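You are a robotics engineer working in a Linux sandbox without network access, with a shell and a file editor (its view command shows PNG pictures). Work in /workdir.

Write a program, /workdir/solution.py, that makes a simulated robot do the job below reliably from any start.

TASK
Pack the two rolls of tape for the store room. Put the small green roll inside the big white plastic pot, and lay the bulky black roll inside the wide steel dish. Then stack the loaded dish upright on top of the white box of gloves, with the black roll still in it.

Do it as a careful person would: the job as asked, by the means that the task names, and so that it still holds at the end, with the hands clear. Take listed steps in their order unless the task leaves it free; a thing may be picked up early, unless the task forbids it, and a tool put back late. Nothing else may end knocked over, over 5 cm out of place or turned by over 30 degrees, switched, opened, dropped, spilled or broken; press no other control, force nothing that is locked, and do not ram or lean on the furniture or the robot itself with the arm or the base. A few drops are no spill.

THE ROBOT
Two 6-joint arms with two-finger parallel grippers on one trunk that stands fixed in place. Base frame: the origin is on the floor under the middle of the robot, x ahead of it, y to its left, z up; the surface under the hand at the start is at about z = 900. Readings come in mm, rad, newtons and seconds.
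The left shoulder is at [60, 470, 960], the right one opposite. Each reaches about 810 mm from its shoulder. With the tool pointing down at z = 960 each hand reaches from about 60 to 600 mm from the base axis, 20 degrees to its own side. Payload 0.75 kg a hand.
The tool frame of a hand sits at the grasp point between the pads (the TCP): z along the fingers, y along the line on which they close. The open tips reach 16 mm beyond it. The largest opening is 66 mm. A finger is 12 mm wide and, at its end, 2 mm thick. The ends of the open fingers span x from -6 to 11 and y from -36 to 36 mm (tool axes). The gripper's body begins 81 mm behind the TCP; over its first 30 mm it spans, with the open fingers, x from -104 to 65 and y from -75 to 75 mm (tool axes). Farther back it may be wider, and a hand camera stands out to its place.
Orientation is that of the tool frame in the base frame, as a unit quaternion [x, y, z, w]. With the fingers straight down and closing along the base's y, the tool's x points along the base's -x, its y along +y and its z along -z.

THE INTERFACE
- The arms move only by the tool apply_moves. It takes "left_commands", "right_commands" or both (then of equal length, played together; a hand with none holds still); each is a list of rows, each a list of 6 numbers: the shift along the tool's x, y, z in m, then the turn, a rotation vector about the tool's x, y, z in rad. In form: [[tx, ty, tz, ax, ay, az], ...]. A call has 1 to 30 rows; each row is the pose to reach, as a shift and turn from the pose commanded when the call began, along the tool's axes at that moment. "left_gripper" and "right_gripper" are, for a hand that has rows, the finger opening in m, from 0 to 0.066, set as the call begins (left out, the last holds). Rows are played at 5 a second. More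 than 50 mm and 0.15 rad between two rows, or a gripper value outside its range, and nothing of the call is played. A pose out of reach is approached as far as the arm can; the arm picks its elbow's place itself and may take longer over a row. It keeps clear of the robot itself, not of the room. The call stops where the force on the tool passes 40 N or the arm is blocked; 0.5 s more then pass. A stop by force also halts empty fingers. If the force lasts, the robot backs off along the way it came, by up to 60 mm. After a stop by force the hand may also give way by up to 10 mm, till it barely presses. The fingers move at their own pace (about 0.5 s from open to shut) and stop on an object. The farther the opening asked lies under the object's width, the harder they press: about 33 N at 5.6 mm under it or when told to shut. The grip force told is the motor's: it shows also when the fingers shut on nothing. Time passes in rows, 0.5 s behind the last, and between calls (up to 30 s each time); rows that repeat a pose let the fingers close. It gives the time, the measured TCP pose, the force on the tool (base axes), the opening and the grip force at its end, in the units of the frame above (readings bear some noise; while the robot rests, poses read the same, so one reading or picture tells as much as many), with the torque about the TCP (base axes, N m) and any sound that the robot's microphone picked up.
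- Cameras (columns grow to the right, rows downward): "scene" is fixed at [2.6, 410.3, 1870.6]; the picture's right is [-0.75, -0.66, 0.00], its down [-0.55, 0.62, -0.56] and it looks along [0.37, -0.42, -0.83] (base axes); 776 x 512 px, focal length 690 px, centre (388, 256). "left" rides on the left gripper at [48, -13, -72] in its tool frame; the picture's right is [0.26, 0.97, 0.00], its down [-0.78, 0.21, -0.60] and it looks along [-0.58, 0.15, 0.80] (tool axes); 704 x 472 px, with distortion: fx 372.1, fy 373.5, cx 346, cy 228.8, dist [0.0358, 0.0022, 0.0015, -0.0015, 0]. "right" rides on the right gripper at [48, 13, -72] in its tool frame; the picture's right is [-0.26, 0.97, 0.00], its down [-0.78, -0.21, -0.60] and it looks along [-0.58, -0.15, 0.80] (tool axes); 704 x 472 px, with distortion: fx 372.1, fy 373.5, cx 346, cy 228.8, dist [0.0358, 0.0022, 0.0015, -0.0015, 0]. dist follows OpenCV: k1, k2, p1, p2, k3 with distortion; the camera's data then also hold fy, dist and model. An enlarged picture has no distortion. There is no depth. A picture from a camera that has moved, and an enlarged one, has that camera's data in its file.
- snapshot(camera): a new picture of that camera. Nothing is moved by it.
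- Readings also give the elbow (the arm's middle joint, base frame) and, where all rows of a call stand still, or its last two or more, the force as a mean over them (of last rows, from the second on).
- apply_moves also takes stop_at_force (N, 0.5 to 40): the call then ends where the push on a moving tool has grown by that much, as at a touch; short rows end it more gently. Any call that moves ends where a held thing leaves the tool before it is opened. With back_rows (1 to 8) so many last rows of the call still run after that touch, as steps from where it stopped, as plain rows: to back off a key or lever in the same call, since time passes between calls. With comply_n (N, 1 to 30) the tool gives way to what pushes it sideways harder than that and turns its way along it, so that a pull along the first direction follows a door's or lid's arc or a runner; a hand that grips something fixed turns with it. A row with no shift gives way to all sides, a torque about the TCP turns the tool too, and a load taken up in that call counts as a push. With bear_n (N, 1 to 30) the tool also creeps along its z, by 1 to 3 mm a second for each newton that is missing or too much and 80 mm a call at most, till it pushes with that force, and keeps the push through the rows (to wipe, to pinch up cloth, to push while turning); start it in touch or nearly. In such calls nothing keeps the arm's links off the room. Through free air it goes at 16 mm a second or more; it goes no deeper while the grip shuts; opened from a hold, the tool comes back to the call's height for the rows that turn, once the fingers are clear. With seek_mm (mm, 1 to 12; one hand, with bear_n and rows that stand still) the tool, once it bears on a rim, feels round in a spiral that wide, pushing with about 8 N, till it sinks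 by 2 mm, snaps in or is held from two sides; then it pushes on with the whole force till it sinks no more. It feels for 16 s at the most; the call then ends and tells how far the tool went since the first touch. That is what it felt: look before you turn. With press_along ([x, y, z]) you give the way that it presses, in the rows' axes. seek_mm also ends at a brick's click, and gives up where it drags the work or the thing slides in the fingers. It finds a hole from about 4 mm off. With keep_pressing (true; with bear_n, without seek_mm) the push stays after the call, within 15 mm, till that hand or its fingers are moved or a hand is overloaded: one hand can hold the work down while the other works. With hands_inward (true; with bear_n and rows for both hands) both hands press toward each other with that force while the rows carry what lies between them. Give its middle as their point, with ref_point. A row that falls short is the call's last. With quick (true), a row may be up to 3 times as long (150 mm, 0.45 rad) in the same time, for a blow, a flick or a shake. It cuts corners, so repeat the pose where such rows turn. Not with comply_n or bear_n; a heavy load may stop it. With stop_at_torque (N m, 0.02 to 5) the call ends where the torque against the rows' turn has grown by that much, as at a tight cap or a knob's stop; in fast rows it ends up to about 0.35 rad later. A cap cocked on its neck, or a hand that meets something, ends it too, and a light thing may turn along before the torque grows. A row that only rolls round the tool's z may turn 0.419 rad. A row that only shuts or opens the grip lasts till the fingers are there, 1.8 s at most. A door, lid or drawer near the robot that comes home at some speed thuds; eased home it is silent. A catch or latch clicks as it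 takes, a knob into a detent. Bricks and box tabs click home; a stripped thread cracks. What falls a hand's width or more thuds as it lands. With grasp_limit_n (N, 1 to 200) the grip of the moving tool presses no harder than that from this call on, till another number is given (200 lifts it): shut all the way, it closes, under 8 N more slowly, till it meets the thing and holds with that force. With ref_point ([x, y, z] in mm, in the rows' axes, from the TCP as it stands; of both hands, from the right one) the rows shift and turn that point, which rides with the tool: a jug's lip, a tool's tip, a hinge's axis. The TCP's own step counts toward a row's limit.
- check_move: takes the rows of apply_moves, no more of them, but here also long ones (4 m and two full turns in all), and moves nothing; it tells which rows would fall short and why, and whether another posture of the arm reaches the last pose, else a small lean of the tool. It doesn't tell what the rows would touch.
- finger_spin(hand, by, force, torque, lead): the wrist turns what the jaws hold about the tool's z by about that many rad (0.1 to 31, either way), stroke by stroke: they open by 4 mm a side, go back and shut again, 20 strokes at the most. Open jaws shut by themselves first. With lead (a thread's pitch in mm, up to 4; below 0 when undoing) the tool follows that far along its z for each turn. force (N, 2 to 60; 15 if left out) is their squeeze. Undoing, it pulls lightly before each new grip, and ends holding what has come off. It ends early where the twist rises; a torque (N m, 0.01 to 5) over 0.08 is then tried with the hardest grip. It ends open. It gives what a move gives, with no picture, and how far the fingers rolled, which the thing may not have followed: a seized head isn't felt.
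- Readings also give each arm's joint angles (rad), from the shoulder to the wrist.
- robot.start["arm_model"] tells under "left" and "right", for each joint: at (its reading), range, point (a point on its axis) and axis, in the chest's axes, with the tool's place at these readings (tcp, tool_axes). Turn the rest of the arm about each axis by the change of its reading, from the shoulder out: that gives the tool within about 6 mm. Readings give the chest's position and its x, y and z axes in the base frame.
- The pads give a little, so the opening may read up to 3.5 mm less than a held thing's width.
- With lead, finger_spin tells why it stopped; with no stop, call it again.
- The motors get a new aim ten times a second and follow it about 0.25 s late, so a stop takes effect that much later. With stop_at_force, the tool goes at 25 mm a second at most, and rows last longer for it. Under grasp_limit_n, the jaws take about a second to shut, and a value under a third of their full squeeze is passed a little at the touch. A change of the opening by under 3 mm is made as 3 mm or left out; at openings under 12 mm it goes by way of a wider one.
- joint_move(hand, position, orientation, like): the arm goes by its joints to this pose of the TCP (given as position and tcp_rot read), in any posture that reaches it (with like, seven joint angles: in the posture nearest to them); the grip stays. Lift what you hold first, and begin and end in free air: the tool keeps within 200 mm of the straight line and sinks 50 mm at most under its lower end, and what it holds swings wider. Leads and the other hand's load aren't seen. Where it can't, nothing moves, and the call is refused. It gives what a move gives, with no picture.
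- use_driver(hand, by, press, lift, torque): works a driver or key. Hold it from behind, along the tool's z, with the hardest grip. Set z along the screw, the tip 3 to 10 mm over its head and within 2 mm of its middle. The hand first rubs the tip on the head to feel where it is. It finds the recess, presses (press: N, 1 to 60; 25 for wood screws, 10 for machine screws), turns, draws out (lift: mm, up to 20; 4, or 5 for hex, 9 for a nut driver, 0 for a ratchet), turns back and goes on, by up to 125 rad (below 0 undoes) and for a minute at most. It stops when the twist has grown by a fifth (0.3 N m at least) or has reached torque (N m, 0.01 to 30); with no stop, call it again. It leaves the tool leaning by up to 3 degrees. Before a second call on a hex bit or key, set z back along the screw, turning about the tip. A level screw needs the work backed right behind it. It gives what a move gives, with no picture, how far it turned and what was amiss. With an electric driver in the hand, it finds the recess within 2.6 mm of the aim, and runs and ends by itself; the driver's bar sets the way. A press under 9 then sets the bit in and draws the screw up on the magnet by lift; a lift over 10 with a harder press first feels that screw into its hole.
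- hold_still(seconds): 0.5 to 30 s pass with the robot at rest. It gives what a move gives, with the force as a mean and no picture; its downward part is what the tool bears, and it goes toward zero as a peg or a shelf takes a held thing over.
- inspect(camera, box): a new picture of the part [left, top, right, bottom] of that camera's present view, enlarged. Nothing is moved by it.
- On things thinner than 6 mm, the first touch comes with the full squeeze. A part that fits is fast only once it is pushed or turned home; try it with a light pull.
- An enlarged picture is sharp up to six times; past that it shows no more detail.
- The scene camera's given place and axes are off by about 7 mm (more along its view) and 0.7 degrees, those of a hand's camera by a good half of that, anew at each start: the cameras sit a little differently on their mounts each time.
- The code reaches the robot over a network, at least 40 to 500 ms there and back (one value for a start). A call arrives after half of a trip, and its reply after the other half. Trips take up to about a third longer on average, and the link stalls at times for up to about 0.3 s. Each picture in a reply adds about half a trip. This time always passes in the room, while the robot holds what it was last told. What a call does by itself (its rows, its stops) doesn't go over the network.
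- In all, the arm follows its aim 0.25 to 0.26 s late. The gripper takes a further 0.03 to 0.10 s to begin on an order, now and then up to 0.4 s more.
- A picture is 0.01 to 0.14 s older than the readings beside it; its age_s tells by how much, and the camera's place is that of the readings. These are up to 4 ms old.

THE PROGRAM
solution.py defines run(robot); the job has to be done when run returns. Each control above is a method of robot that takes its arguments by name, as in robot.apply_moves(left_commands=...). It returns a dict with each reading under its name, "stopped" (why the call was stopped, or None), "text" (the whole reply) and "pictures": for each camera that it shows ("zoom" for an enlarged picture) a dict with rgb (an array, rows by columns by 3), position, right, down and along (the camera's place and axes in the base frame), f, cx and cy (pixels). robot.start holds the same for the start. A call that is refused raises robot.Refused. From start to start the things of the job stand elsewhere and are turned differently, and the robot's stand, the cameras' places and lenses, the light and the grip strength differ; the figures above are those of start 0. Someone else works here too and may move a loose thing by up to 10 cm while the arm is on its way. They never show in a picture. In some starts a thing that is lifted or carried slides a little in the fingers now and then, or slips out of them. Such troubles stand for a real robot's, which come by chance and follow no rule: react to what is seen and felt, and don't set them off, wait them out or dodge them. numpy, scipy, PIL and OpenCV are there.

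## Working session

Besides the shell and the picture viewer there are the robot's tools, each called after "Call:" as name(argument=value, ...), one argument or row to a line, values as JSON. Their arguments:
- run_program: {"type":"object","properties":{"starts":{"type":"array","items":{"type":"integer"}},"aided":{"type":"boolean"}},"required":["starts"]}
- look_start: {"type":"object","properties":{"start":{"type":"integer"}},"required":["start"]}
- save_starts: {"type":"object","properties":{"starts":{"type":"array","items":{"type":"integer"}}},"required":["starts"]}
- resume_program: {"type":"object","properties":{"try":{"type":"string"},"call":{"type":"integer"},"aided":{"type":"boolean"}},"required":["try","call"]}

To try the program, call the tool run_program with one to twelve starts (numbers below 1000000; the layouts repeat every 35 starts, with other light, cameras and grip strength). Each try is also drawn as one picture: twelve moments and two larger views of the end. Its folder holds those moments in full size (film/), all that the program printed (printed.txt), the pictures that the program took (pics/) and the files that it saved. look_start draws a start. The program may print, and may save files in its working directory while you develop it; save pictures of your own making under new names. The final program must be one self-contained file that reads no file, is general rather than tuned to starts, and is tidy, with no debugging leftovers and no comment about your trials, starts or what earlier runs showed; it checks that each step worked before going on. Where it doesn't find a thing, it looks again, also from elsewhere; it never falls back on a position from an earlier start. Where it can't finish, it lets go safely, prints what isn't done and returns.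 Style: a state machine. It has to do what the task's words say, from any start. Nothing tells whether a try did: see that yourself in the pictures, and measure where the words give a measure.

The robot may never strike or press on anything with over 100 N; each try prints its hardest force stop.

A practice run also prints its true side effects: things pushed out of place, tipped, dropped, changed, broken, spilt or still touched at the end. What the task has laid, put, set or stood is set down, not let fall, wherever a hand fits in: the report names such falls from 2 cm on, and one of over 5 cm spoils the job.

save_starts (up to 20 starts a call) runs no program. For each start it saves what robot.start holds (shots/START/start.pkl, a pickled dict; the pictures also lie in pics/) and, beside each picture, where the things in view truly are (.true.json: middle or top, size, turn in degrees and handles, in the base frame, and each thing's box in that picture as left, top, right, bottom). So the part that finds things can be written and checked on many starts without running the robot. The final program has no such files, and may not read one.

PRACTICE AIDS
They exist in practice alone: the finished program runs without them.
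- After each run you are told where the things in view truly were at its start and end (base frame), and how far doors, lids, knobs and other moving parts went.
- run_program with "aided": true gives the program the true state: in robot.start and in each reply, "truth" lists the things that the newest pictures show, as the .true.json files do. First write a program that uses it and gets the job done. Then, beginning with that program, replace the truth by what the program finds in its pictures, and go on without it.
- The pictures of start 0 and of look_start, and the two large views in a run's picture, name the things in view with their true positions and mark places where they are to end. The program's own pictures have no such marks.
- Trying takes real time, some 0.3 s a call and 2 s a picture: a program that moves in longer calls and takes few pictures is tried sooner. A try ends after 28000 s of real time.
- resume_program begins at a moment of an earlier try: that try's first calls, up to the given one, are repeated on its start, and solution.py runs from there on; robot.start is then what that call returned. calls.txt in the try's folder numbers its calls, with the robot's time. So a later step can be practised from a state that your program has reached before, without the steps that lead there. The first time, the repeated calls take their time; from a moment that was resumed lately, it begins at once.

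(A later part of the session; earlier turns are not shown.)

Call:
run_program(
  starts=[2],
  aided=true,
)

```text
start 2: the program ran to its end; ended at 400 s after 259 calls; force stops 0; side effects: none; picture: runs/010_start2/film.png
truly, at the start (base frame, mm): insulating tape middle [435.0, 306.0, 909.0], turned 162.0 degrees; waste water pot middle [289.0, 227.0, 965.0], turned 8.0 degrees; duct tape middle [315.0, -313.0, 924.0], turned -7.0 degrees; parts dish top [311.0, -38.0, 914.0], turned -32.0 degrees; steel parts dish middle [311.0, -38.0, 921.0], turned -32.0 degrees; box of nitrile gloves middle [540.0, 70.0, 933.0], turned -90.0 degrees; coarse filter middle [565.0, -455.0, 950.0], turned -99.0 degrees; beaker middle [550.0, 400.0, 947.0], turned -90.0 degrees; absolute filter middle [545.0, -360.0, 950.0], turned -86.0 degrees; salt pot middle [570.0, 510.0, 930.0], turned -90.0 degrees; weighing dish middle [530.0, 615.0, 912.0], turned -90.0 degrees; clogged filter middle [570.0, -270.0, 950.0], turned -77.0 degrees; memory card middle [530.0, -180.0, 902.0], turned -78.0 degrees; flask of salt water middle [690.0, 390.0, 972.0], turned -90.0 degrees
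truly, at the end (base frame, mm): insulating tape middle [283.0, 212.0, 913.0], turned 165.0 degrees; waste water pot middle [289.0, 227.0, 965.0], turned 8.0 degrees; duct tape middle [309.0, -38.0, 938.0], turned -55.0 degrees; parts dish top [311.0, -38.0, 914.0], turned -31.0 degrees; steel parts dish middle [311.0, -38.0, 921.0], turned -31.0 degrees; box of nitrile gloves middle [540.0, 70.0, 933.0], turned -90.0 degrees; coarse filter middle [565.0, -455.0, 950.0], turned -99.0 degrees; absolute filter middle [545.0, -360.0, 950.0], turned -86.0 degrees; weighing dish middle [530.0, 615.0, 912.0], turned -90.0 degrees; clogged filter middle [570.0, -270.0, 950.0], turned -77.0 degrees; salt pot middle [570.0, 510.0, 930.0], turned -90.0 degrees; beaker middle [550.0, 400.0, 947.0], turned -90.0 degrees
truly, parts that move: cleaner spray trigger turns from 0 (shut) to 20 (open) degrees: -0 at the start, -0 to -0 on the way, -0 at the end; generator switch turns from -12 (shut) to 12 (open) degrees: -12 at the start, -12 to -12 on the way, -12 at the end; generator head turns from 0 (shut) to 100 (open) degrees: -0 at the start, -0 to -0 on the way, -0 at the end; top drawer slides from 0 (shut) to 475 (open) mm: 0 at the start, 0 to 0 on the way, 0 at the end; fan speed dial turns from -120 (shut) to 120 (open) degrees: -120 at the start, -120 to -120 on the way, -120 at the end; fan switch turns from -12 (shut) to 12 (open) degrees: -12 at the start, -12 to -12 on the way, -12 at the end; second drawer slides from 0 (shut) to 475 (open) mm: 0 at the start, 0 to 0 on the way, 0 at the end
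While putting the green roll inside the pot: the left hand does not see the green roll where it was.
While laying the black roll inside the dish: the black roll is out of reach.
While stacking the loaded dish on the box of gloves: the left hand does not see the dish where it was.
While stacking the loaded dish on the box of gloves: the left hand does not see the dish where it was.
While stacking the loaded dish on the box of gloves: the left hand does not see the dish where it was.
While stacking the loaded dish on the box of gloves: the left hand does not see the dish where it was.
While stacking the loaded dish on the box of gloves: the left hand does not see the dish where it was.
While stacking the loaded dish on the box of gloves: the left hand does not see the dish where it was.
While stacking the loaded dish on the box of gloves: the left hand does not see the dish where it was.
Not done: stacking the loaded dish on the box of gloves.
```

```bash
cd /workdir; d=$(ls -d runs/* | tail -1); ls $d | head; cut -c1-200 $d/trace.txt
```

```text
calls.txt
film
film.png
pics
printed.txt
solution.py
trace.txt
[0] t0 SURVEY green roll left 
   scene black roll [ 305.9 -318.9  900. ] tilt0.0 q0.95 s1.00  TRUE [315.0, -313.0] z900.0 t0
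   scene dish [301.4 -42.4 900. ] tilt0.0 q0.87 s1.00  TRUE [311.0, -38.0] z900.0 t0
   scene box of gloves [530.7  66.6 900. ] tilt0.0 q0.83 s1.00  TRUE [540.0, 70.0] z900.0 t0
   scene pot [277.8 222.5 900. ] tilt0.0 q0.84 s1.00  TRUE [289.0, 227.0] z900.0 t0
   scene green roll [425.  303.4 900. ] tilt0.0 q0.98 s1.00  TRUE [435.0, 306.0] z900.0 t0
[7] t2 PREVIEW green roll left 
   [9] hand pot [299.1 208.2 896.7] tilt2.2 q0.82 s1.00 near [277.8 222.5 900. ]  TRUE [289.0, 227.0] z900.0 t0
   shift [11.4 -8.  -5.2]
[10] t15 PICK green roll left 
   [13] hand green roll [437.1 301.7 899.4] tilt0.5 q0.97 s1.00 near [436.4 295.4 894.8]  TRUE [435.0, 306.0] z900.0 t0
   [16] hand green roll None near [435.8 302.6 899.2]  TRUE [405.0, 243.0] z900.0 t0
While putting the green roll inside the pot: the left hand does not see the green roll where it was.
[16] t26 RECOVER green roll left 
   gap 66.1 grip 0 [414.4 317.9 967.7]
[19] t32 SURVEY green roll left 
   scene green roll [406.1 232.4 894.8] tilt0.0 q0.99 s0.80  TRUE [405.0, 243.0] z900.0 t0
[23] t37 PREVIEW green roll left 
   [25] hand pot [279.4 215.9 900.2] tilt1.4 q0.84 s0.97 near [289.2 214.5 894.8]  TRUE [289.0, 227.0] z900.0 t0
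   shift [ 8.6 -4.4  1. ]
[26] t43 PICK green roll left 
   [29] hand green roll [409.3 238.5 899.5] tilt1.4 q0.97 s1.00 near [403.3 236.  901. ]  TRUE [405.0, 243.0] z900.0 t0
   [32] hand green roll [403.6 237.4 898.1] tilt0.2 q0.99 s0.87 near [404.6 238.  899.1]  TRUE [405.0, 243.0] z900.0 t0
   [38] last green roll [403.6 237.5 898.2] tilt0.1 q1.00 s0.77 d [ 0.1  0.3 -0. ]
   feel False 935:5.1/6 926:-0.2/6 921:-0.4/6 xy [0.4 0.7]
   gap 13.3 grip 32 [420.7 256.6 920.4]
   hold gap 13.3 [418.2 256.8 941.1]  TRUE [404.0, 246.0] z920.0 t2  TRUE [289.0, 227.0] z900.0 t0
[44] t66 CARRY green roll left Stance(azimuth=60, side=1, pitch=12)
   hold gap 13.3 [ 296.8  218.9 1094.9]  TRUE [288.0, 209.0] z1063.0 t13  TRUE [289.0, 227.0] z900.0 t0
[47] t71 AIM green roll left 
   [48] confirm pot [285.5 215.8 900. ] tilt0.0 q0.56 s0.24 aim [286.4 218.1 901. ]
   [52] confirm pot [284.3 217.6 900.1] tilt0.1 q0.73 s0.27 aim [285.5 215.8 901. ]
[52] t75 SET_DOWN green roll left Stance(azimuth=60, side=1, pitch=0)
   feel False 1073:-2.6/6 1063:0.5/6 1053:-1.5/5 1043:1.6/5 1021:2.6/5 1001:5.3/7 985:-0.6/5 975:0.2/6 969:-0.2/6 965:0.1/7 961:0.2/6 xy [-0.5 -0.6]
   hold gap 13.3 [291.3 223.1 961.7]  TRUE [281.0, 213.0] z931.0 t12  TRUE [289.0, 227.0] z900.0 t0
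   gap 21.3 grip 0 [291.5 223.6 960.6]
[66] t96 CHECK green roll left 
   [68] hand pot [278.7 216.1 899.9] tilt1.6 q0.72 s1.00 near [284.3 217.6 901. ]  TRUE [289.0, 227.0] z900.0 t0
[70] t99 SURVEY green roll left 
[72] t103 PREVIEW black roll right 
   [74] hand dish [309.8 -45.6 913.6] tilt0.6 q0.99 s0.88 near [310.  -46.8 901. ]  TRUE [311.0, -38.0] z900.0 t0
   shift [ 7.9 -1.1 13.4]
[75] t108 PICK black roll right 
   [78] hand black roll [ 311.3 -315.5  915.6] tilt1.4 q0.96 s0.98 near [ 313.8 -319.9  913.4]  TRUE [315.0, -313.0] z900.0 t0
   [81] hand black roll [ 315.2 -319.7  904.3] tilt2.9 q0.62 s0.48 near [ 314.  -311.   914.3]  TRUE [315.0, -313.0] z900.0 t0
   [86] last black roll [ 317.7 -316.3  902.5] tilt0.1 q0.36 s0.45 d [-0.8 -0.9 -0.1]
   feel False 970:5.0/6 961:0.0/7 942:-0.4/7 xy [ 0.2 -0.5]
   gap 18.5 grip 32 [ 366.9 -313.1  941. ]
   hold gap 18.5 [ 363.5 -314.1  963.7]  TRUE [314.0, -312.0] z921.0 t2  TRUE [311.0, -38.0] z900.0 t0
[92] t133 CARRY black roll right Stance(azimuth=0, side=-1, pitch=0)
   hold gap 18.5 [ 347.4  -73.5 1029.8]  TRUE [311.0, -37.0] z983.0 t3  TRUE [311.0, -38.0] z900.0 t0
[95] t138 AIM black roll right 
   [96] confirm dish [325.6 -50.4 913.4] tilt0.0 q0.29 s0.12 aim [309.3 -43.5 913.4]
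   [102] confirm dish [310.4 -53.1 913.4] tilt0.0 q0.19 s0.10 aim [309.3 -43.5 913.4]
[107] t147 SET_DOWN black roll right Stance(azimuth=315, side=-1, pitch=0)
   feel True 1006:1.4/5 997:1.3/4 991:-0.8/4 985:0.9/3 980:0.8/1 976:1.2/3 973:3.7/-4 970:1.4/-0 967:4.5/4 964:2.3/4 961:0.7/-3 958:1.4/3 955:1.2/3 952:2.0/15 xy [0.2 0.8]
   hold gap 18.5 [345.6 -74.  954.4]  TRUE [309.0, -37.0] z914.0 t0  TRUE [311.0, -38.0] z900.0 t0
   gap 30.4 grip 0 [344.9 -73.7 954.5]
[124] t168 CHECK black roll right 
   [127] hand black roll [314.4 -41.1 926.2] tilt3.0 q0.68 s1.00 near [309.3 -43.5 927.4]  TRUE [309.0, -38.0] z914.0 t0
   [127] hand dish [325.1 -36.  902.3] tilt3.4 q0.99 s0.47 near [313.9 -40.6 912.2]  TRUE [311.0, -38.0] z900.0 t0
[127] t171 PICK black roll right 
   scene black roll [305.3 -41.  923.1] tilt0.0 q0.86 s0.79  TRUE [309.0, -38.0] z914.0 t0
   [130] hand black roll [312.3 -43.  912.6] tilt0.1 q1.00 s1.00 near [305.3 -41.  923.1]  TRUE [309.0, -38.0] z914.0 t0
While laying the black roll inside the dish: the black roll is out of reach.
[130] t174 RECOVER black roll right 
[131] t177 SURVEY black roll right 
[133] t181 PREVIEW black roll right 
   [135] hand black roll [312.6 -43.  913. ] tilt0.2 q0.99 s1.00 near [312.3 -43.5 912.4]  TRUE [309.0, -38.0] z914.0 t0
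   [135] hand dish [315.  -44.3 898.2] tilt2.4 q0.93 s0.53 near [312.6 -43.  899. ]  TRUE [311.0, -38.0] z900.0 t0
   shift [13.   6.6  0.7]
[136] t186 CHECK black roll right 
   [138] hand black roll [311.8 -35.9 915.8] tilt2.2 q1.00 s1.00 near [310.4 -33.4 910.4]  TRUE [309.0, -38.0] z914.0 t0
   [138] hand dish [314.1 -35.7 900.9] tilt1.0 q0.95 s0.48 near [311.8 -35.3 901.8]  TRUE [311.0, -38.0] z900.0 t0
[138] t188 SURVEY black roll right 
[140] t191 PREVIEW dish left 
   [142] hand box of gloves [539.2  63.4 902.4] tilt1.7 q0.93 s0.83 near [543.7  73.2 900.7]  TRUE [540.0, 70.0] z900.0 t0
   shift [ 1.6 -3.6  0.8]
[143] t197 PICK dish left 
   [146] zoom black roll [282.5 -61.  900.8] tilt0.0 q0.11 s0.13
   [146] search black roll none
   [147] zoom dish [304.3 -59.2 900.8] tilt0.0 q0.49 s0.39
   [147] search dish none
   [148] hand black roll [294.4 -47.9 914.1] tilt2.0 q0.99 s1.00 near [299.  -43.6 910.6]  TRUE [309.0, -38.0] z914.0 t0
   [148] hand dish [295.8 -48.1 900.8] tilt2.8 q1.00 s0.65 near [293.9 -48.1 900.1]  TRUE [311.0, -38.0] z900.0 t0
   [151] hand black roll [299.9 -47.4 915. ] tilt0.4 q0.99 s0.47 near [303.1 -46.7 916.4]  TRUE [309.0, -38.0] z914.0 t0
   [151] hand dish [302.1 -47.4 901.7] tilt0.5 q0.97 s0.23 near [299.9 -47.5 901. ]  TRUE [311.0, -38.0] z900.0 t0
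While stacking the loaded dish on the box of gloves: the left hand does not see the dish where it was.
[151] t205 RECOVER dish left 
   gap 66.1 grip 0 [227.8   5.5 998.2]
[154] t211 SURVEY dish left 
[157] t217 PREVIEW dish left 
   [160] hand box of gloves [545.9  64.8 904. ] tilt2.9 q0.90 s0.82 near [532.3  63.  900.8]  TRUE [540.0, 70.0] z900.0 t0
   shift [ 4.1 -0.6  2.3]
[161] t226 PICK dish left 
   [163] search pot none
   [164] hand black roll [298.3 -47.6 917. ] tilt2.1 q0.99 s1.00 near [301.6 -40.6 912.1]  TRUE [309.0, -38.0] z914.0 t0
   [164] hand dish [300.4 -47.8 903.3] tilt1.6 q0.96 s0.45 near [297.8 -47.7 903. ]  TRUE [311.0, -38.0] z900.0 t0
   [167] hand black roll [309.8 -44.6 915.1] tilt0.7 q1.00 s0.82 near [303.4 -48.3 916.3]  TRUE [309.0, -38.0] z914.0 t0
   [167] hand dish [316.3 -41.6 903.8] tilt2.6 q0.73 s0.19 near [309.7 -44.5 901.1]  TRUE [311.0, -38.0] z900.0 t0
While stacking the loaded dish on the box of gloves: the left hand does not see the dish where it was.
[167] t235 RECOVER dish left 
   gap 66.1 grip 0 [324.2  41.5 988.1]
[170] t240 SURVEY dish left 
[174] t250 PREVIEW dish left 
   [177] hand box of gloves [539.8  64.8 903.3] tilt2.2 q0.97 s0.80 near [534.8  66.  902.3]  TRUE [540.0, 70.0] z900.0 t0
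   shift [ 0.4 -1.7  2.6]
[178] t260 PICK dish left 
   [181] search black roll none
   [182] zoom dish [306.4 -58.7 902.6] tilt0.0 q0.44 s0.24
   [183] zoom dish [ 358.  -575.2  902.6] tilt0.0 q0.26 s0.20
   [183] search dish none
   [184] hand black roll [291.9 -46.2 911.4] tilt2.7 q0.99 s1.00 near [297.8 -41.6 912.4]  TRUE [309.0, -38.0] z914.0 t0
   [184] hand dish [293.  -46.3 898.4] tilt3.6 q0.94 s0.61 near [291.2 -46.2 897.4]  TRUE [311.0, -38.0] z900.0 t0
   [187] hand black roll [305.4 -45.5 918.2] tilt0.6 q0.99 s0.81 near [303.9 -45.7 915.4]  TRUE [309.0, -38.0] z914.0 t0
   [187] hand dish [311.6 -40.7 903.3] tilt2.4 q0.47 s0.18 near [305.5 -45.6 904.2]  TRUE [311.0, -38.0] z900.0 t0
While stacking the loaded dish on the box of gloves: the left hand does not see the dish where it was.
[187] t279 RECOVER dish left 
   gap 66.1 grip 0 [257.9  34.4 991.5]
[190] t285 SURVEY dish left 
[193] t293 PREVIEW dish left 
   [195] hand box of gloves [543.4  65.6 904.2] tilt2.6 q0.89 s0.79 near [531.1  64.9 902.6]  TRUE [540.0, 70.0] z900.0 t0
   shift [ 3.2 -1.9 -0.5]
[196] t298 PICK dish left 
   [198] search black roll none
   [199] zoom dish [300.9 -57.5 899.5] tilt0.0 q0.42 s0.26
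   [199] search dish none
   [200] hand black roll [295.8 -46.4 912.4] tilt1.6 q1.00 s1.00 near [300.6 -41.9 909.2]  TRUE [309.0, -38.0] z914.0 t0
   [200] hand dish [297.1 -46.5 899.5] tilt2.7 q0.97 s0.59 near [295.4 -46.4 898.4]  TRUE [311.0, -38.0] z900.0 t0
   [203] hand black roll [306.2 -45.6 917.9] tilt0.9 q0.98 s0.44 near [304.6 -45.3 915.2]  TRUE [309.0, -38.0] z914.0 t0
   [203] hand dish [309.2 -45.7 904.6] tilt0.9 q1.00 s0.24 near [306.4 -45.6 903.9]  TRUE [311.0, -38.0] z900.0 t0
While stacking the loaded dish on the box of gloves: the left hand does not see the dish where it was.
[203] t306 RECOVER dish left 
   gap 66.1 grip 0 [265.1  37.5 995.4]
[206] t312 SURVEY dish left 
[209] t318 PREVIEW dish left 
   [211] hand box of gloves [543.7  66.4 904.1] tilt2.8 q0.87 s0.79 near [533.8  64.7 899.5]  TRUE [540.0, 70.0] z900.0 t0
   shift [ 3.4 -2.1 -0.6]
[212] t323 PICK dish left 
   [215] zoom black roll [235.   10.  899.4] tilt0.0 q0.11 s0.24
   [215] search black roll none
   [216] zoom dish [307.5 -58.2 899.4] tilt0.0 q0.50 s0.25
   [217] zoom dish [ 359.1 -575.3  899.4] tilt0.0 q0.26 s0.20
   [217] search dish none
   [218] hand black roll [295.7 -47.1 912.6] tilt1.7 q1.00 s1.00 near [300.8 -42.1 909.1]  TRUE [309.0, -38.0] z914.0 t0
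   [218] hand dish [297.  -47.3 899.8] tilt2.6 q0.96 s0.62 near [295.3 -47.2 898.6]  TRUE [311.0, -38.0] z900.0 t0
   [221] hand black roll [305.7 -45.4 918. ] tilt0.7 q1.00 s0.45 near [304.2 -45.7 915.3]  TRUE [309.0, -38.0] z914.0 t0
   [221] hand dish [308.9 -45.7 904.4] tilt0.9 q1.00 s0.24 near [305.9 -45.4 904. ]  TRUE [311.0, -38.0] z900.0 t0
While stacking the loaded dish on the box of gloves: the left hand does not see the dish where it was.
[221] t332 RECOVER dish left 
   gap 66.1 grip 0 [265.3  36.8 995.5]
[224] t338 SURVEY dish left 
[227] t344 PREVIEW dish left 
   [229] hand box of gloves [542.4  65.7 904. ] tilt2.5 q0.93 s0.81 near [534.   64.5 899.4]  TRUE [540.0, 70.0] z900.0 t0
   shift [ 2.2 -3.5  1.6]
[230] t350 PICK dish left 
   [232] search black roll none
   scene dish [306.4 -59.3 901.6] tilt0.0 q0.67 s0.35  TRUE [311.0, -38.0] z900.0 t0
   [233] hand black roll [296.7 -48.8 914.2] tilt1.7 q1.00 s1.00 near [299.6 -43.5 911.3]  TRUE [309.0, -38.0] z914.0 t0
   [233] hand dish [298.1 -48.9 901.1] tilt2.5 q0.99 s0.65 near [296.3 -48.9 900.2]  TRUE [311.0, -38.0] z900.0 t0
   [236] hand black roll [299.8 -47.1 915. ] tilt0.1 q1.00 s0.47 near [304.1 -46.8 916.3]  TRUE [309.0, -38.0] z914.0 t0
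   [236] hand dish [301.7 -47.3 902.1] tilt0.5 q0.93 s0.22 near [299.8 -47.1 901. ]  TRUE [311.0, -38.0] z900.0 t0
While stacking the loaded dish on the box of gloves: the left hand does not see the dish where it was.
[236] t357 RECOVER dish left 
   gap 66.1 grip 0 [229.8   6.9 996.2]
[239] t363 SURVEY dish left 
   scene dish [304.9 -44.9 901.6] tilt0.0 q0.97 s0.71  TRUE [311.0, -38.0] z900.0 t0
[242] t369 PREVIEW dish left 
   [245] hand box of gloves [545.   65.5 903.6] tilt2.8 q0.89 s0.84 near [532.9  63.1 901.6]  TRUE [540.0, 70.0] z900.0 t0
   shift [ 3.3 -0.4  2.4]
[246] t378 PICK dish left 
   [249] zoom pot [258.7 215.5 902.4] tilt0.0 q0.37 s0.39
   [249] search pot none
   [250] hand black roll [299.6 -47.6 916.4] tilt1.9 q1.00 s1.00 near [300.7 -40.4 912.1]  TRUE [309.0, -38.0] z914.0 t0
   [250] hand dish [302.  -47.7 902.4] tilt1.5 q0.96 s0.41 near [299.2 -47.7 902.4]  TRUE [311.0, -38.0] z900.0 t0
   [253] hand black roll [298.8 -47.6 915.4] tilt1.5 q1.00 s0.88 near [303.9 -48.6 916.2]  TRUE [309.0, -38.0] z914.0 t0
   [253] hand dish [299.6 -39.7 905.4] tilt5.3 q0.62 s0.21 near [298.5 -47.8 901.4]  TRUE [311.0, -38.0] z900.0 t0
While stacking the loaded dish on the box of gloves: the left hand does not see the dish where it was.
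[253] t387 RECOVER dish left 
   gap 66.1 grip 0 [ 239.2   15.9 1001.9]
[256] t392 SURVEY dish left 
Not done: stacking the loaded dish on the box of gloves.
```

```bash
cd /workdir; ls; wc -l src/*.py dev/*.py; cat dev/build.sh; cat src/a_head.py; cat src/b_vision.py
```

```text
dev
pics
runs
shots
solution.py
src
start0
view
    56 src/a_head.py
   540 src/b_vision.py
   230 src/c_arm.py
   157 src/d_bench.py
   276 src/e_plan.py
   289 src/f_job.py
    22 dev/b1.py
    32 dev/base.py
    28 dev/e1.py
    29 dev/e2.py
    40 dev/e3.py
    27 dev/e4.py
    74 dev/e5.py
    22 dev/g1.py
    16 dev/g2.py
    59 dev/g3.py
    34 dev/g4.py
    21 dev/lib.py
    14 dev/mont.py
    52 dev/p1.py
    11 dev/t1.py
    22 dev/t2.py
    30 dev/t3.py
     8 dev/t4.py
    23 dev/t5.py
    18 dev/tab.py
    73 dev/trace.py
  2203 total
#!/bin/bash
cd /workdir; cat src/[a-f]_*.py > solution.py; [ "$1" = clean ] || cat dev/trace.py >> solution.py; python -c "import ast;ast.parse(open('solution.py').read())"; wc -l solution.py
"""Pack two rolls of tape: green into the pot, black into the dish, the dish onto the glove box.

Units are mm and degrees in the base frame.  Things are found by fitting their known shapes to
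edges in the pictures: coarsely with the scene camera, finely with the camera of the working hand.
"""
from copy import copy
from dataclasses import dataclass, replace
from enum import Enum, auto
from functools import cached_property
from itertools import product

import cv2
import numpy as np
from scipy.ndimage import maximum_filter1d
from scipy.optimize import least_squares
from scipy.spatial.transform import Rotation as Rot

UP = np.array([0.0, 0.0, 1.0])
BENCH_Z = 900.0


def unit(v):
    return v / np.linalg.norm(v, axis=-1, keepdims=True)


def heading(degrees):
    a = np.radians(degrees)
    return np.stack([np.cos(a), np.sin(a), np.zeros_like(a)], axis=-1)


def bearing(v):
    return float(np.degrees(np.arctan2(v[1], v[0])))


def apart(a, b):
    """Horizontal distance."""
    return np.linalg.norm(np.asarray(a)[..., :2] - np.asarray(b)[..., :2], axis=-1)


def angle_between(a, b):
    return float(np.degrees(np.arccos(np.clip(unit(a) @ unit(b), -1, 1))))


def turn_onto(a, b):
    """The shortest rotation that takes direction a to direction b."""
    axis = np.cross(unit(a), unit(b))
    return Rot.from_rotvec(axis / (np.linalg.norm(axis) + 1e-12) * np.radians(angle_between(a, b)))



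def yaw(degrees):
    return Rot.from_euler("z", degrees, degrees=True)


class Trouble(Exception):
    """A step has not worked; the text tells what was seen or felt."""

# ---------------------------------------------------------------------------------- pictures

class View:
    """One picture with its camera model and the colour channels derived from it."""

    def __init__(self, picture, white=None):
        self.rgb = np.asarray(picture["rgb"], np.float32)
        self.origin = np.array(picture["position"], float)
        self.axes = np.array([picture["right"], picture["down"], picture["along"]], float)
        self.focal = np.array([picture["f"], picture.get("fy", picture["f"])])
        self.centre = np.array([picture["cx"], picture["cy"]])
        self.dist = np.array(picture.get("dist", np.zeros(5)), float)
        self.usable = np.ones(self.rgb.shape[:2], np.float32)
        self.white = self._bench_colour() if white is None else white
        self._tensors = {}

    def _bench_colour(self):
        pixels = self.rgb[::4, ::4].reshape(-1, 3)
        grey = pixels.mean(axis=1)
        low, high = np.percentile(grey, [62, 92])
        return np.median(pixels[(grey >= low) & (grey <= high)], axis=0) + 1.0

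    @cached_property
    def channels(self):
        """Brightness and colour relative to the bench, for edges."""
        return self._mix(cv2.GaussianBlur(self.rgb, (0, 0), 0.6) / self.white.astype(np.float32))

    @cached_property
    def tones(self):
        """The same as logarithms, for the colour of surfaces in light or shade."""
        smooth = cv2.GaussianBlur(self.rgb, (0, 0), 0.7) / self.white.astype(np.float32)
        return self._mix(np.log((smooth + 0.12) / 1.12))

    @staticmethod
    def _mix(image):
        r, g, b = cv2.split(image)
        return {"light": (r + g + b) / 3, "green": g - (r + b) / 2, "warm": r - b}

    def project(self, points):
        return self.to_pixels((np.asarray(points) - self.origin) @ self.axes.T)

    def to_pixels(self, local):
        depth = np.maximum(local[..., 2], 1.0)
        x, y = local[..., 0] / depth, local[..., 1] / depth
        if self.dist.any():
            k1, k2, p1, p2, k3 = self.dist
            r = np.minimum(x * x + y * y, 4.0)
            gain = 1 + r * (k1 + r * (k2 + r * k3))
            x, y = (x * gain + 2 * p1 * x * y + p2 * (r + 2 * x * x),
                    y * gain + 2 * p2 * x * y + p1 * (r + 2 * y * y))
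        return np.stack([x, y], axis=-1) * self.focal + self.centre

    def scale_at(self, point):
        """Pixels for each mm."""
        return self.focal[0] / max((point - self.origin) @ self.axes[2], 20.0)

    def sample(self, image, pixels, outside=None):
        flat = np.clip(pixels, -1e4, 1e4).reshape(-1, 2).astype(np.float32)
        count = len(flat)
        flat = np.resize(flat, (-(-count // 512), 512, 2))
        border = cv2.BORDER_REPLICATE if outside is None else cv2.BORDER_CONSTANT
        values = cv2.remap(image, flat, None, cv2.INTER_LINEAR, borderMode=border, borderValue=outside or 0)
        return values.reshape(-1)[:count].reshape(pixels.shape[:-1])

    def sees(self, pixels):
        return self.sample(self.usable, pixels, outside=0) > 0.99

    def without(self, solids, margin):
        """The view with the outlines of convex solids, widened by a margin in mm, marked as unusable."""
        view = copy(self)
        view.usable, view._tensors = self.usable.copy(), {}
        for solid in solids:
            local = (solid - self.origin) @ self.axes.T
            local = local[local[:, 2] > 4]
            if len(local) > 2:
                hull = cv2.convexHull(np.clip(self.to_pixels(local), -5000, 5000).round().astype(np.int32))
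                width = margin * self.focal[0] / max(local[:, 2].max(), 60.0)
                cv2.fillConvexPoly(view.usable, hull, 0.0)
                cv2.polylines(view.usable, [hull], True, 0.0, 2 * int(width) + 1)
        return view

    def edge_directions(self, blur):
        """Two images that hold the doubled direction of the local edge, near 1 long on a clear edge."""
        blur = round(blur, 1)
        if blur not in self._tensors:
            xx = yy = xy = 0
            for image in self.tones.values():
                image = cv2.GaussianBlur(image, (0, 0), 0.3 + 0.3 * blur)
                gx = cv2.Sobel(image, cv2.CV_32F, 1, 0, scale=0.125)
                gy = cv2.Sobel(image, cv2.CV_32F, 0, 1, scale=0.125)
                xx, yy, xy = xx + gx * gx, yy + gy * gy, xy + gx * gy
            xx, yy, xy = (cv2.GaussianBlur(m * self.usable, (0, 0), blur) for m in (xx, yy, xy))
            total = xx + yy + (0.012 / np.sqrt(blur)) ** 2
            self._tensors[blur] = ((xx - yy) / total, 2 * xy / total)
        return self._tensors[blur]

    def find_edges(self, pixels, normals, channel, sign, reach):
        """Offsets along the normals to the clearest edge nearby, and its contrast."""
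        steps = np.arange(-reach - 1, reach + 1.01, 0.5)
        line = pixels[:, None] + steps[:, None] * normals[:, None]
        along = np.stack([-normals[:, 1], normals[:, 0]], axis=-1)[:, None]
        values = sum(self.sample(self.channels[channel], line + k * along) for k in (-1, 0, 1)) / 3
        rise = values[:, 4:] - values[:, :-4]
        rise = np.abs(rise) if sign == 0 else rise * sign
        free = self.sees(line)
        rise = np.where(free[:, 4:] & free[:, :-4], rise, 0.0)
        steps = steps[2:-2]
        peak = np.zeros_like(rise, bool)
        peak[:, 1:-1] = (rise[:, 1:-1] >= rise[:, :-2]) & (rise[:, 1:-1] > rise[:, 2:])
        merit = np.where(peak, np.sqrt(np.maximum(rise, 0)), 0) * np.exp(-0.7 * (steps / reach) ** 2)
        best = np.clip(merit.argmax(axis=1), 1, len(steps) - 2)
        rows = np.arange(len(pixels))
        before, top, after = (rise[rows, best + k] for k in (-1, 0, 1))
        shift = np.clip(0.25 * (after - before) / np.maximum(2 * top - before - after, 1e-6), -0.25, 0.25)
        return steps[best] + shift, np.where(merit.max(axis=1) > 0, top, 0.0)


# ------------------------------------------------------------------------------------ shapes

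@dataclass(frozen=True)
class Edge:
    """Points on one visible edge of a thing, and the way a channel changes along their normals."""
    points: np.ndarray
    tangents: np.ndarray
    normals: np.ndarray
    channel: str
    sign: int


@dataclass(frozen=True)
class Patch:
    """Points on a surface; at a share of them a channel has to lie between two bounds."""
    points: np.ndarray
    channel: str
    low: float
    high: float
    share: float = 0.8


@dataclass(frozen=True)
class Place:
    """Where a thing is: the middle of its underside, its upward axis and its turn about that."""
    foot: np.ndarray
    up: np.ndarray
    turn: float = 0.0
    quality: float = 0.0
    seen: float = 1.0

    @property
    def rotation(self):
        return turn_onto(UP, self.up) * yaw(self.turn)

    @property
    def tilt(self):
        return angle_between(self.up, UP)

    def at(self, height):
        return self.foot + height * self.up

    def to_base(self, points):
        return self.rotation.apply(points) + self.foot

    def moved(self, shift):
        return replace(self, foot=self.foot + shift)

    def swung(self, turn, about):
        return replace(self, foot=about + turn.apply(self.foot - about), up=turn.apply(self.up))


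SPOKES = heading(np.arange(0.0, 360.0, 5.0))


def circle(radius, height, channel, sign, keep=slice(None)):
    spokes = SPOKES[keep]
    return Edge(radius * spokes + height * UP, np.cross(UP, spokes), spokes, channel, sign)


def segment(a, b, normal, channel, sign, count):
    a, b = np.array(a, float), np.array(b, float)
    points = a + np.linspace(0.08, 0.92, count)[:, None] * (b - a)
    return Edge(points, np.tile(unit(b - a), (count, 1)), np.tile(normal, (count, 1)), channel, sign)


def ring(radius, height):
    return radius * SPOKES[::3] + height * UP


def flanks(eye, low, high, channel, sign, count):
    """The two straight outlines of a cone between the (radius, height) pairs low and high."""
    slope = (high[0] - low[0]) / (high[1] - low[1])
    cosine = (low[0] + slope * (eye[2] - low[1])) / max(np.hypot(eye[0], eye[1]), 1e-6)
    if abs(cosine) > 0.9:
        return []
    spokes = heading(bearing(eye) + np.degrees(np.arccos(cosine)) * np.array([-1, 1]))
    return [segment(low[0] * s + low[1] * UP, high[0] * s + high[1] * UP, s, channel, sign, count) for s in spokes]


def through_opening(eye, radius, height, opening, top):
    """Which points of a circle inside a vessel can be seen through its opening."""
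    points = radius * SPOKES + height * UP
    crossing = points + (eye - points) * (top - height) / max(eye[2] - height, 1.0)
    return np.hypot(crossing[:, 0], crossing[:, 1]) < opening


class Round:
    """A thing that looks the same however it is turned about its axis."""
    turns = turn_play = (0.0,)

    @cached_property
    def hull(self):
        return np.vstack([ring(self.foot_radius, 0), ring(self.radius, self.height)])

    @cached_property
    def columns(self):
        """Upright cylinders that cover the thing, as x, y, radius and height."""
        return np.array([[0, 0, self.radius, self.height]], float)


class Roll(Round):
    def __init__(self, name, radius, core, bore, height, core_edge, outline, face):
        self.name, self.radius, self.core, self.bore, self.height = name, radius, core, bore, height
        self.core_edge, self.outline, self.face = core_edge, outline, face
        self.foot_radius = radius

    def edges(self, eye):
        facing = SPOKES @ eye - self.radius
        return [circle(self.core, self.height, *self.core_edge),
                circle(self.bore, self.height, "light", 0),
                circle(self.radius, self.height, *self.outline, facing < 0),
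                circle(self.radius, 0, *self.outline, facing > 0),
                *flanks(eye, (self.radius, 0), (self.radius, self.height), *self.outline, 5)]

    def patches(self, eye):
        inner_wall = SPOKES[SPOKES @ eye < 0.4 * np.hypot(eye[0], eye[1])][::2]
        core = (self.bore + 0.6) * inner_wall + self.height * UP
        return [Patch(ring((self.core + self.radius) / 2, self.height), *self.face),
                Patch(core, "warm", 0.10, 9)]


class RollFace(Roll):
    """A roll of which only the upper face shows, as in the dish or in the hand."""

    def edges(self, eye):
        return super().edges(eye)[:2]


class Pot(Round):
    name = "pot"
    radius, height, floor, foot_radius = 62.0, 130.0, 4.0, 54.0

    def edges(self, eye):
        slope = (self.radius - self.foot_radius) / self.height
        facing = SPOKES @ eye - self.foot_radius - slope * eye[2]
        return [circle(self.radius - 2, self.height, "light", 1),
                circle(self.radius, self.height, "light", 0),
                circle(self.foot_radius, 2, "light", -1, facing > 0),
                *flanks(eye, (self.foot_radius, 0), (self.radius - 1, self.height), "light", 0, 10)]

    def patches(self, eye):
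        points = np.vstack([ring(54, self.height), ring(35, self.height)])
        return [Patch(points, "light", -0.75, 9), Patch(points, "warm", -0.10, 0.10)]


class Dish(Round):
    name = "dish"
    radius, height, floor, floor_radius, foot_radius = 74.6, 42.0, 14.0, 62.9, 62.0

    def edges(self, eye):
        inside = through_opening(eye, self.floor_radius, self.floor, self.radius - 6, self.height)
        return [circle(self.radius, self.height - 1, "light", 0),
                circle(self.floor_radius, self.floor, "light", 0, inside)]

    def patches(self, eye):
        points = ring(68, self.height)
        return [Patch(points, "light", -9, -0.08), Patch(points, "warm", -0.15, 0.22)]


class Box:
    """White, with blue print and a light blue band on its top and a dark strip round its foot."""
    name = "box of gloves"
    length, width, height = 213.0, 120.0, 66.0
    radius = 60.0
    turns, turn_play = np.arange(0.0, 360.0, 5.0), (-4.0, 0.0, 4.0)
    hull = np.array([(x, y, z) for x in (-107, 107) for y in (-61, 61) for z in (0, 66)], float)
    columns = np.array([(x, y, 33, 66) for x in (-81, -27, 27, 81) for y in (-33, 33)], float)

    def _row(self, y, half=100.0, count=14):
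        return np.array([(x, y, self.height) for x in np.linspace(-half, half, count)])

    def _sides_facing(self, eye):
        return [y for y in (-self.width / 2, self.width / 2) if eye[1] * np.sign(y) > 0.25 * eye[2]]

    def edges(self, eye):
        x, y, z = self.length / 2, self.width / 2, self.height
        across, along = np.array([0.0, 1, 0]), np.array([1.0, 0, 0])
        lines = [(y - 2.5, "light", -1), (-35.5, "light", 1), (-y, "warm", -1)]
        return ([segment((-x, at, z), (x, at, z), across, channel, sign, 24) for at, channel, sign in lines]
                + [segment((s * x, -y, z), (s * x, y, z), s * along, "light", 0, 14) for s in (-1, 1)]
                + [segment((s * x, -y, z), (s * x, -37, z), s * along, "warm", 1, 5) for s in (-1, 1)]
                + [segment((s * 85, -13, z), (s * 85, 0, z), s * along, "warm", 1, 5) for s in (-1, 1)]
                + [segment((-x, at, 7), (x, at, 7), UP, "light", 1, 16) for at in self._sides_facing(eye)])

    def patches(self, eye):
        blank = np.vstack([self._row(-28.0), self._row(33.0), self._row(10.0, count=10)])
        margins = np.vstack([self._row(y, half, count=2) for y in (-9, -1) for half in (92, 99)])
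        return [Patch(np.vstack([self._row(-44.0, count=6), self._row(-55.0, count=7)]), "warm", -9, -0.07),
                Patch(self._row(-5.0, 82.0, count=19), "warm", -9, -0.15, 0.45),
                Patch(blank, "warm", -0.17, 0.08), Patch(blank, "light", -0.35, 9),
                Patch(margins, "warm", -0.17, 0.08, 0.9)]


GREEN = Roll("green roll", 31.0, 20.5, 17.3, 19.0, ("green", 1), ("green", -1), ("green", 0.16, 9))
BLACK_LOOKS = ("black roll", 57.5, 41.0, 38.0, 48.0, ("warm", -1), ("light", 1), ("light", -9, -0.55))
BLACK, BLACK_FACE = Roll(*BLACK_LOOKS), RollFace(*BLACK_LOOKS)
POT, DISH, BOX = Pot(), Dish(), Box()


# ----------------------------------------------------------------------------------- fitting

def in_picture(view, place, points, tangents, normals):
    """Pixels of edge points and their unit normals in the picture."""
    rotation = place.rotation
    world = rotation.apply(points) + place.foot
    pixels = view.project(world)
    along = unit(view.project(world + 0.5 * rotation.apply(tangents)) - pixels + 1e-9)
    across = np.stack([along[:, 1], -along[:, 0]], axis=-1)
    outward = view.project(world + 0.5 * rotation.apply(normals)) - pixels
    return pixels, across * np.where((across * outward).sum(axis=1) < 0, -1, 1)[:, None]


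def visible_edges(view, shape, place):
    eye = place.rotation.inv().apply(view.origin - place.foot)
    return [edge for edge in shape.edges(eye) if len(edge.points)]


def colour_match(view, shape, place, shifts):
    """For each shift of the thing, how well the colours of its surfaces agree, from 0 to 1."""
    rotation = place.rotation
    match = np.ones(len(shifts))
    for patch in shape.patches(rotation.inv().apply(view.origin - place.foot)):
        likely = match > 0.1
        if not likely.any():
            break
        pixels = view.project(rotation.apply(patch.points) + place.foot + shifts[likely, None])
        values = view.sample(view.tones[patch.channel], pixels)
        agree = np.clip(np.minimum(values - patch.low, patch.high - values) / 0.08 + 0.5, 0, 1)
        seen = view.sees(pixels)
        match[likely] *= np.minimum(((agree * seen).sum(axis=1) / patch.share + 0.6) / (seen.sum(axis=1) + 1), 1)
    return match


def search(view, shape, near, span, step, turns=None):
    """Try a grid of level shifts round a place; gives (score, place) for the best of each turn."""
    line = np.arange(-span, span + step / 2, step)
    shifts = np.stack([*np.meshgrid(line, line), np.zeros((len(line), len(line)))], axis=-1).reshape(-1, 3)
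    cosines, sines = view.edge_directions(float(np.clip(0.55 * step * view.scale_at(near.foot), 1.0, 5.0)))
    results = []
    for turn in [near.turn] if turns is None else turns:
        place = replace(near, turn=turn)
        colour = colour_match(view, shape, place, shifts)
        likely = colour > max(0.4 * colour.max(), 0.15)
        if not likely.any():
            continue
        edges = visible_edges(view, shape, place)
        points, tangents, normals = (np.vstack([getattr(e, part)[::2] for e in edges])
                                     for part in ("points", "tangents", "normals"))
        _, n = in_picture(view, place, points, tangents, normals)
        pixels = view.project(place.rotation.apply(points) + place.foot + shifts[likely, None])
        agree = (view.sample(cosines, pixels) * (n[:, 0] ** 2 - n[:, 1] ** 2)
                 + view.sample(sines, pixels) * 2 * n[:, 0] * n[:, 1])
        seen = view.sees(pixels)
        score = (agree * seen).sum(axis=1) / (0.7 * seen.sum(axis=1) + 0.3 * len(points)) * colour[likely]
        results.append((score.max(), replace(place, foot=place.foot + shifts[likely][score.argmax()])))
    return results


def refine(view, shape, start, height_play, tilt_play, reach=5.0):
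    """Fit the thing's edges to the picture; height and tilt are held near the start by their play."""
    pivot = start.at(shape.height)
    base = start.rotation

    def place_of(x):
        rotation = Rot.from_rotvec([x[3], x[4], 0], degrees=True) * base
        up = rotation.apply(UP)
        return Place(pivot + x[:3] - shape.height * up, up, start.turn + x[5])

    plays = np.array([100, 100, height_play, tilt_play, tilt_play, 30 if shape is BOX else 1e-2])
    scale = view.scale_at(pivot)
    slack = max(0.35 * scale, 0.7)
    x = np.zeros(6)
    for share in (1.0, 0.7, 0.45, 0.3, 0.2):
        place = place_of(x)
        points, targets, normals, weights, seen = [], [], [], [], []
        for edge in visible_edges(view, shape, place):
            pixels, n = in_picture(view, place, edge.points, edge.tangents, edge.normals)
            offset, contrast = view.find_edges(pixels, n, edge.channel, edge.sign, max(share * reach * scale, 2.0))
            points.append(edge.points)
            targets.append(pixels + offset[:, None] * n)
            normals.append(n)
            seen.append(view.sees(pixels))
            weights.append(np.clip(contrast / 0.02 - 0.3, 0, 1) * seen[-1])
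        points, targets, normals, weights, seen = map(np.concatenate, (points, targets, normals, weights, seen))

        def misses(x):
            trial = place_of(x)
            return ((view.project(trial.rotation.apply(points) + trial.foot) - targets) * normals).sum(axis=1)

        for _ in range(4):
            miss = misses(x)
            slopes = np.stack([(misses(x + 0.01 * e) - miss) / 0.01 for e in np.eye(6)], axis=-1)
            trust = weights / (1 + (miss / (slack * (1 + 3 * share ** 2))) ** 2) / (3 * slack) ** 2
            x = x - np.linalg.solve(slopes.T @ (slopes * trust[:, None]) + np.diag(plays ** -2.0),
                                    slopes.T @ (trust * miss) + x / plays ** 2)
    place = place_of(x)
    fitting = (weights * (np.abs(misses(x)) < 1.5 * slack)).sum() / max(seen.sum(), 30)
    return replace(place, quality=fitting * colour_match(view, shape, place, np.zeros((1, 3)))[0], seen=seen.mean())


def locate(view, shape, near, span, height_play=6.0, tilt_play=3.0, turns=None):
    """The best fit of a thing within a span of where it is expected, or None."""
    step = float(np.clip(span / 14, 2.0, 4.0))
    found = sorted(search(view, shape, near, span, step, turns), key=lambda result: -result[0])
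    fits = [refine(view, shape, place, height_play, tilt_play) for _, place in found[:2]]
    return max(fits, key=lambda place: place.quality, default=None)


def survey(view, shape, height=BENCH_Z):
    """Candidates for a thing anywhere on the reachable part of the bench, the best first."""
    found = []
    for x in (280, 420, 560, 700):
        for y in range(-560, 561, 140):
            near = Place(np.array([x, y, height], float), UP)
            found += search(view, shape, near, 72, 6.0 if shape is BOX else 3.0, shape.turns)
    best = []
    for _, place in sorted(found, key=lambda result: -result[0]):
        if len(best) < 3 and all(apart(place.foot, other.foot) > 25 for other in best):
            best.append(place)
    return best


def clutter(view, level):
    """Columns where the picture leaves room for something to stand, since no bare bench shows through."""
    light = cv2.GaussianBlur(view.tones["light"], (0, 0), 0.8)
    slope = np.hypot(cv2.Sobel(light, cv2.CV_32F, 1, 0), cv2.Sobel(light, cv2.CV_32F, 0, 1)) / 8
    tinted = np.maximum(np.abs(view.tones["green"]), np.abs(view.tones["warm"])) > 0.12
    busy = (((slope > 0.022) | tinted | (light < -0.6)) & (view.usable > 0)).astype(np.uint8)
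    size = int(60 * view.scale_at(np.array([500.0, 0.0, level]))) | 1
    busy = cv2.morphologyEx(busy, cv2.MORPH_CLOSE, cv2.getStructuringElement(cv2.MORPH_ELLIPSE, (size, size)))
    cells = np.stack(np.meshgrid(np.arange(150, 850, 14.0), np.arange(-700, 700, 14.0),
                                 level + np.arange(10, 131, 10.0), indexing="ij"), axis=-1)
    covered = view.sample(busy * view.usable, view.project(cells), outside=0) > 0.5
    heights = 10 * np.logical_and.accumulate(covered, axis=2).sum(axis=2).astype(np.uint8)
    heights = cv2.morphologyEx(heights, cv2.MORPH_OPEN, np.ones((3, 3), np.uint8))
    bare = ~covered[:, :, 0] & view.sees(view.project(cells[:, :, 0]))
    behind_front_edge = maximum_filter1d(np.cumsum(bare, axis=0), 15, axis=1) > 5
    keep = (heights >= 40) & behind_front_edge
    return np.column_stack([cells[keep][:, 0, :2], np.full(keep.sum(), 10.0), level + heights[keep]])


def room(points, columns):
    """For each point its distance from the nearest of some upright cylinders; below 0 inside one."""
    beside = apart(points[:, None], columns) - columns[:, 2]
    above = points[:, None, 2] - columns[:, 3]
    outside = np.hypot(np.maximum(beside, 0), np.maximum(above, 0))
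    return (outside + np.minimum(np.maximum(beside, above), 0)).min(axis=1, initial=500.0)


# ---------------------------------------------------------------------- the hand in its camera

def finger_point(side, gap, x, y, z):
    """A point of one finger in the tool frame; y counts outward from the inner face of its tip."""
    return np.array([x, side * (gap / 2 + y), z])


def finger_outline(gap):
    """Points and directions on the straight outlines of both fingers, and the side each belongs to."""
    ridges = [((8.2, 2.8, 16), (13.6, 13.5, -10), 12), ((-0.5, 0, 16), (7.3, 0, 16), 6),
              ((-14.5, 3.5, -21), (-1.4, 0, 16), 12)]
    points, directions, sides = [], [], []
    for side in (-1, 1):
        for a, b, count in ridges:
            edge = segment(finger_point(side, gap, *a), finger_point(side, gap, *b), UP, "light", 1, count)
            points.append(edge.points)
            directions.append(edge.tangents)
            sides += [side] * count
    return np.vstack(points), np.vstack(directions), np.array(sides)


def finger_solids(gap):
    """Convex pieces that cover the fingers."""
    levels = [(16, -1.4, 8.2, 0, 2.8), (-30, -17.8, 17.8, 4.3, 23), (-38, -21, 23, 5, 27),
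              (-47, -24, 28.5, 6, 28), (-56, -26, 26, 6.5, 28)]
    return [np.array([finger_point(side, gap, x, y, z) for z, x0, x1, y0, y1 in levels[k:k + 2]
                      for x in np.linspace(x0, x1, 4) for y in (y0, y1)])
            for side in (-1, 1) for k in range(len(levels) - 1)]


class HandCamera:
    """A hand's camera, whose place on its mount is measured from the fingers that it sees."""

    def __init__(self, side):
        self.nominal = np.array([48.3, -12.9 * side, -72.0])
        self.axes = np.array([[0.256 * side, 0.9667, 0], [-0.7755, 0.2054 * side, -0.597],
                              [-0.5772, 0.1527 * side, 0.8023]])
        self.origin = self.nominal
        self.quality = 0.0

    def calibrate(self, view, gap):
        points, directions, sides = finger_outline(gap)
        origin = self.origin

        def pixels_of(origin, points=points):
            return view.to_pixels((points - origin) @ self.axes.T)

        for reach in (45, 25, 12, 5, 3):
            pixels = pixels_of(origin)
            along = unit(pixels_of(origin, points + directions) - pixels)
            normals = sides[:, None] * np.stack([along[:, 1], -along[:, 0]], axis=-1)
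            offset, contrast = view.find_edges(pixels, normals, "light", 1, reach)
            targets, clear = pixels + offset[:, None] * normals, contrast > 0.1

            def misses(origin):
                return np.r_[((pixels_of(origin) - targets) * normals).sum(axis=1) * clear, (origin - self.nominal) / 6]

            origin = least_squares(misses, origin, loss="cauchy", f_scale=max(reach / 6, 1)).x
        good = clear & (np.abs(misses(origin)[:-3]) < 1.2)
        quality = min(good[sides == side].mean() for side in (-1, 1))
        if quality > self.quality:
            self.origin, self.quality = origin, quality

    def view(self, picture, position, rotation, gap):
        view = View(picture)
        if self.quality < 0.9 and gap > 28:
            self.calibrate(view, gap)
        view.origin = position + rotation.apply(self.origin)
        view.axes = rotation.apply(self.axes)
        fingers = [position + rotation.apply(solid) for solid in finger_solids(gap)]
        return view.without(fingers, 1.0 if self.quality > 0.6 else 5.0)
```

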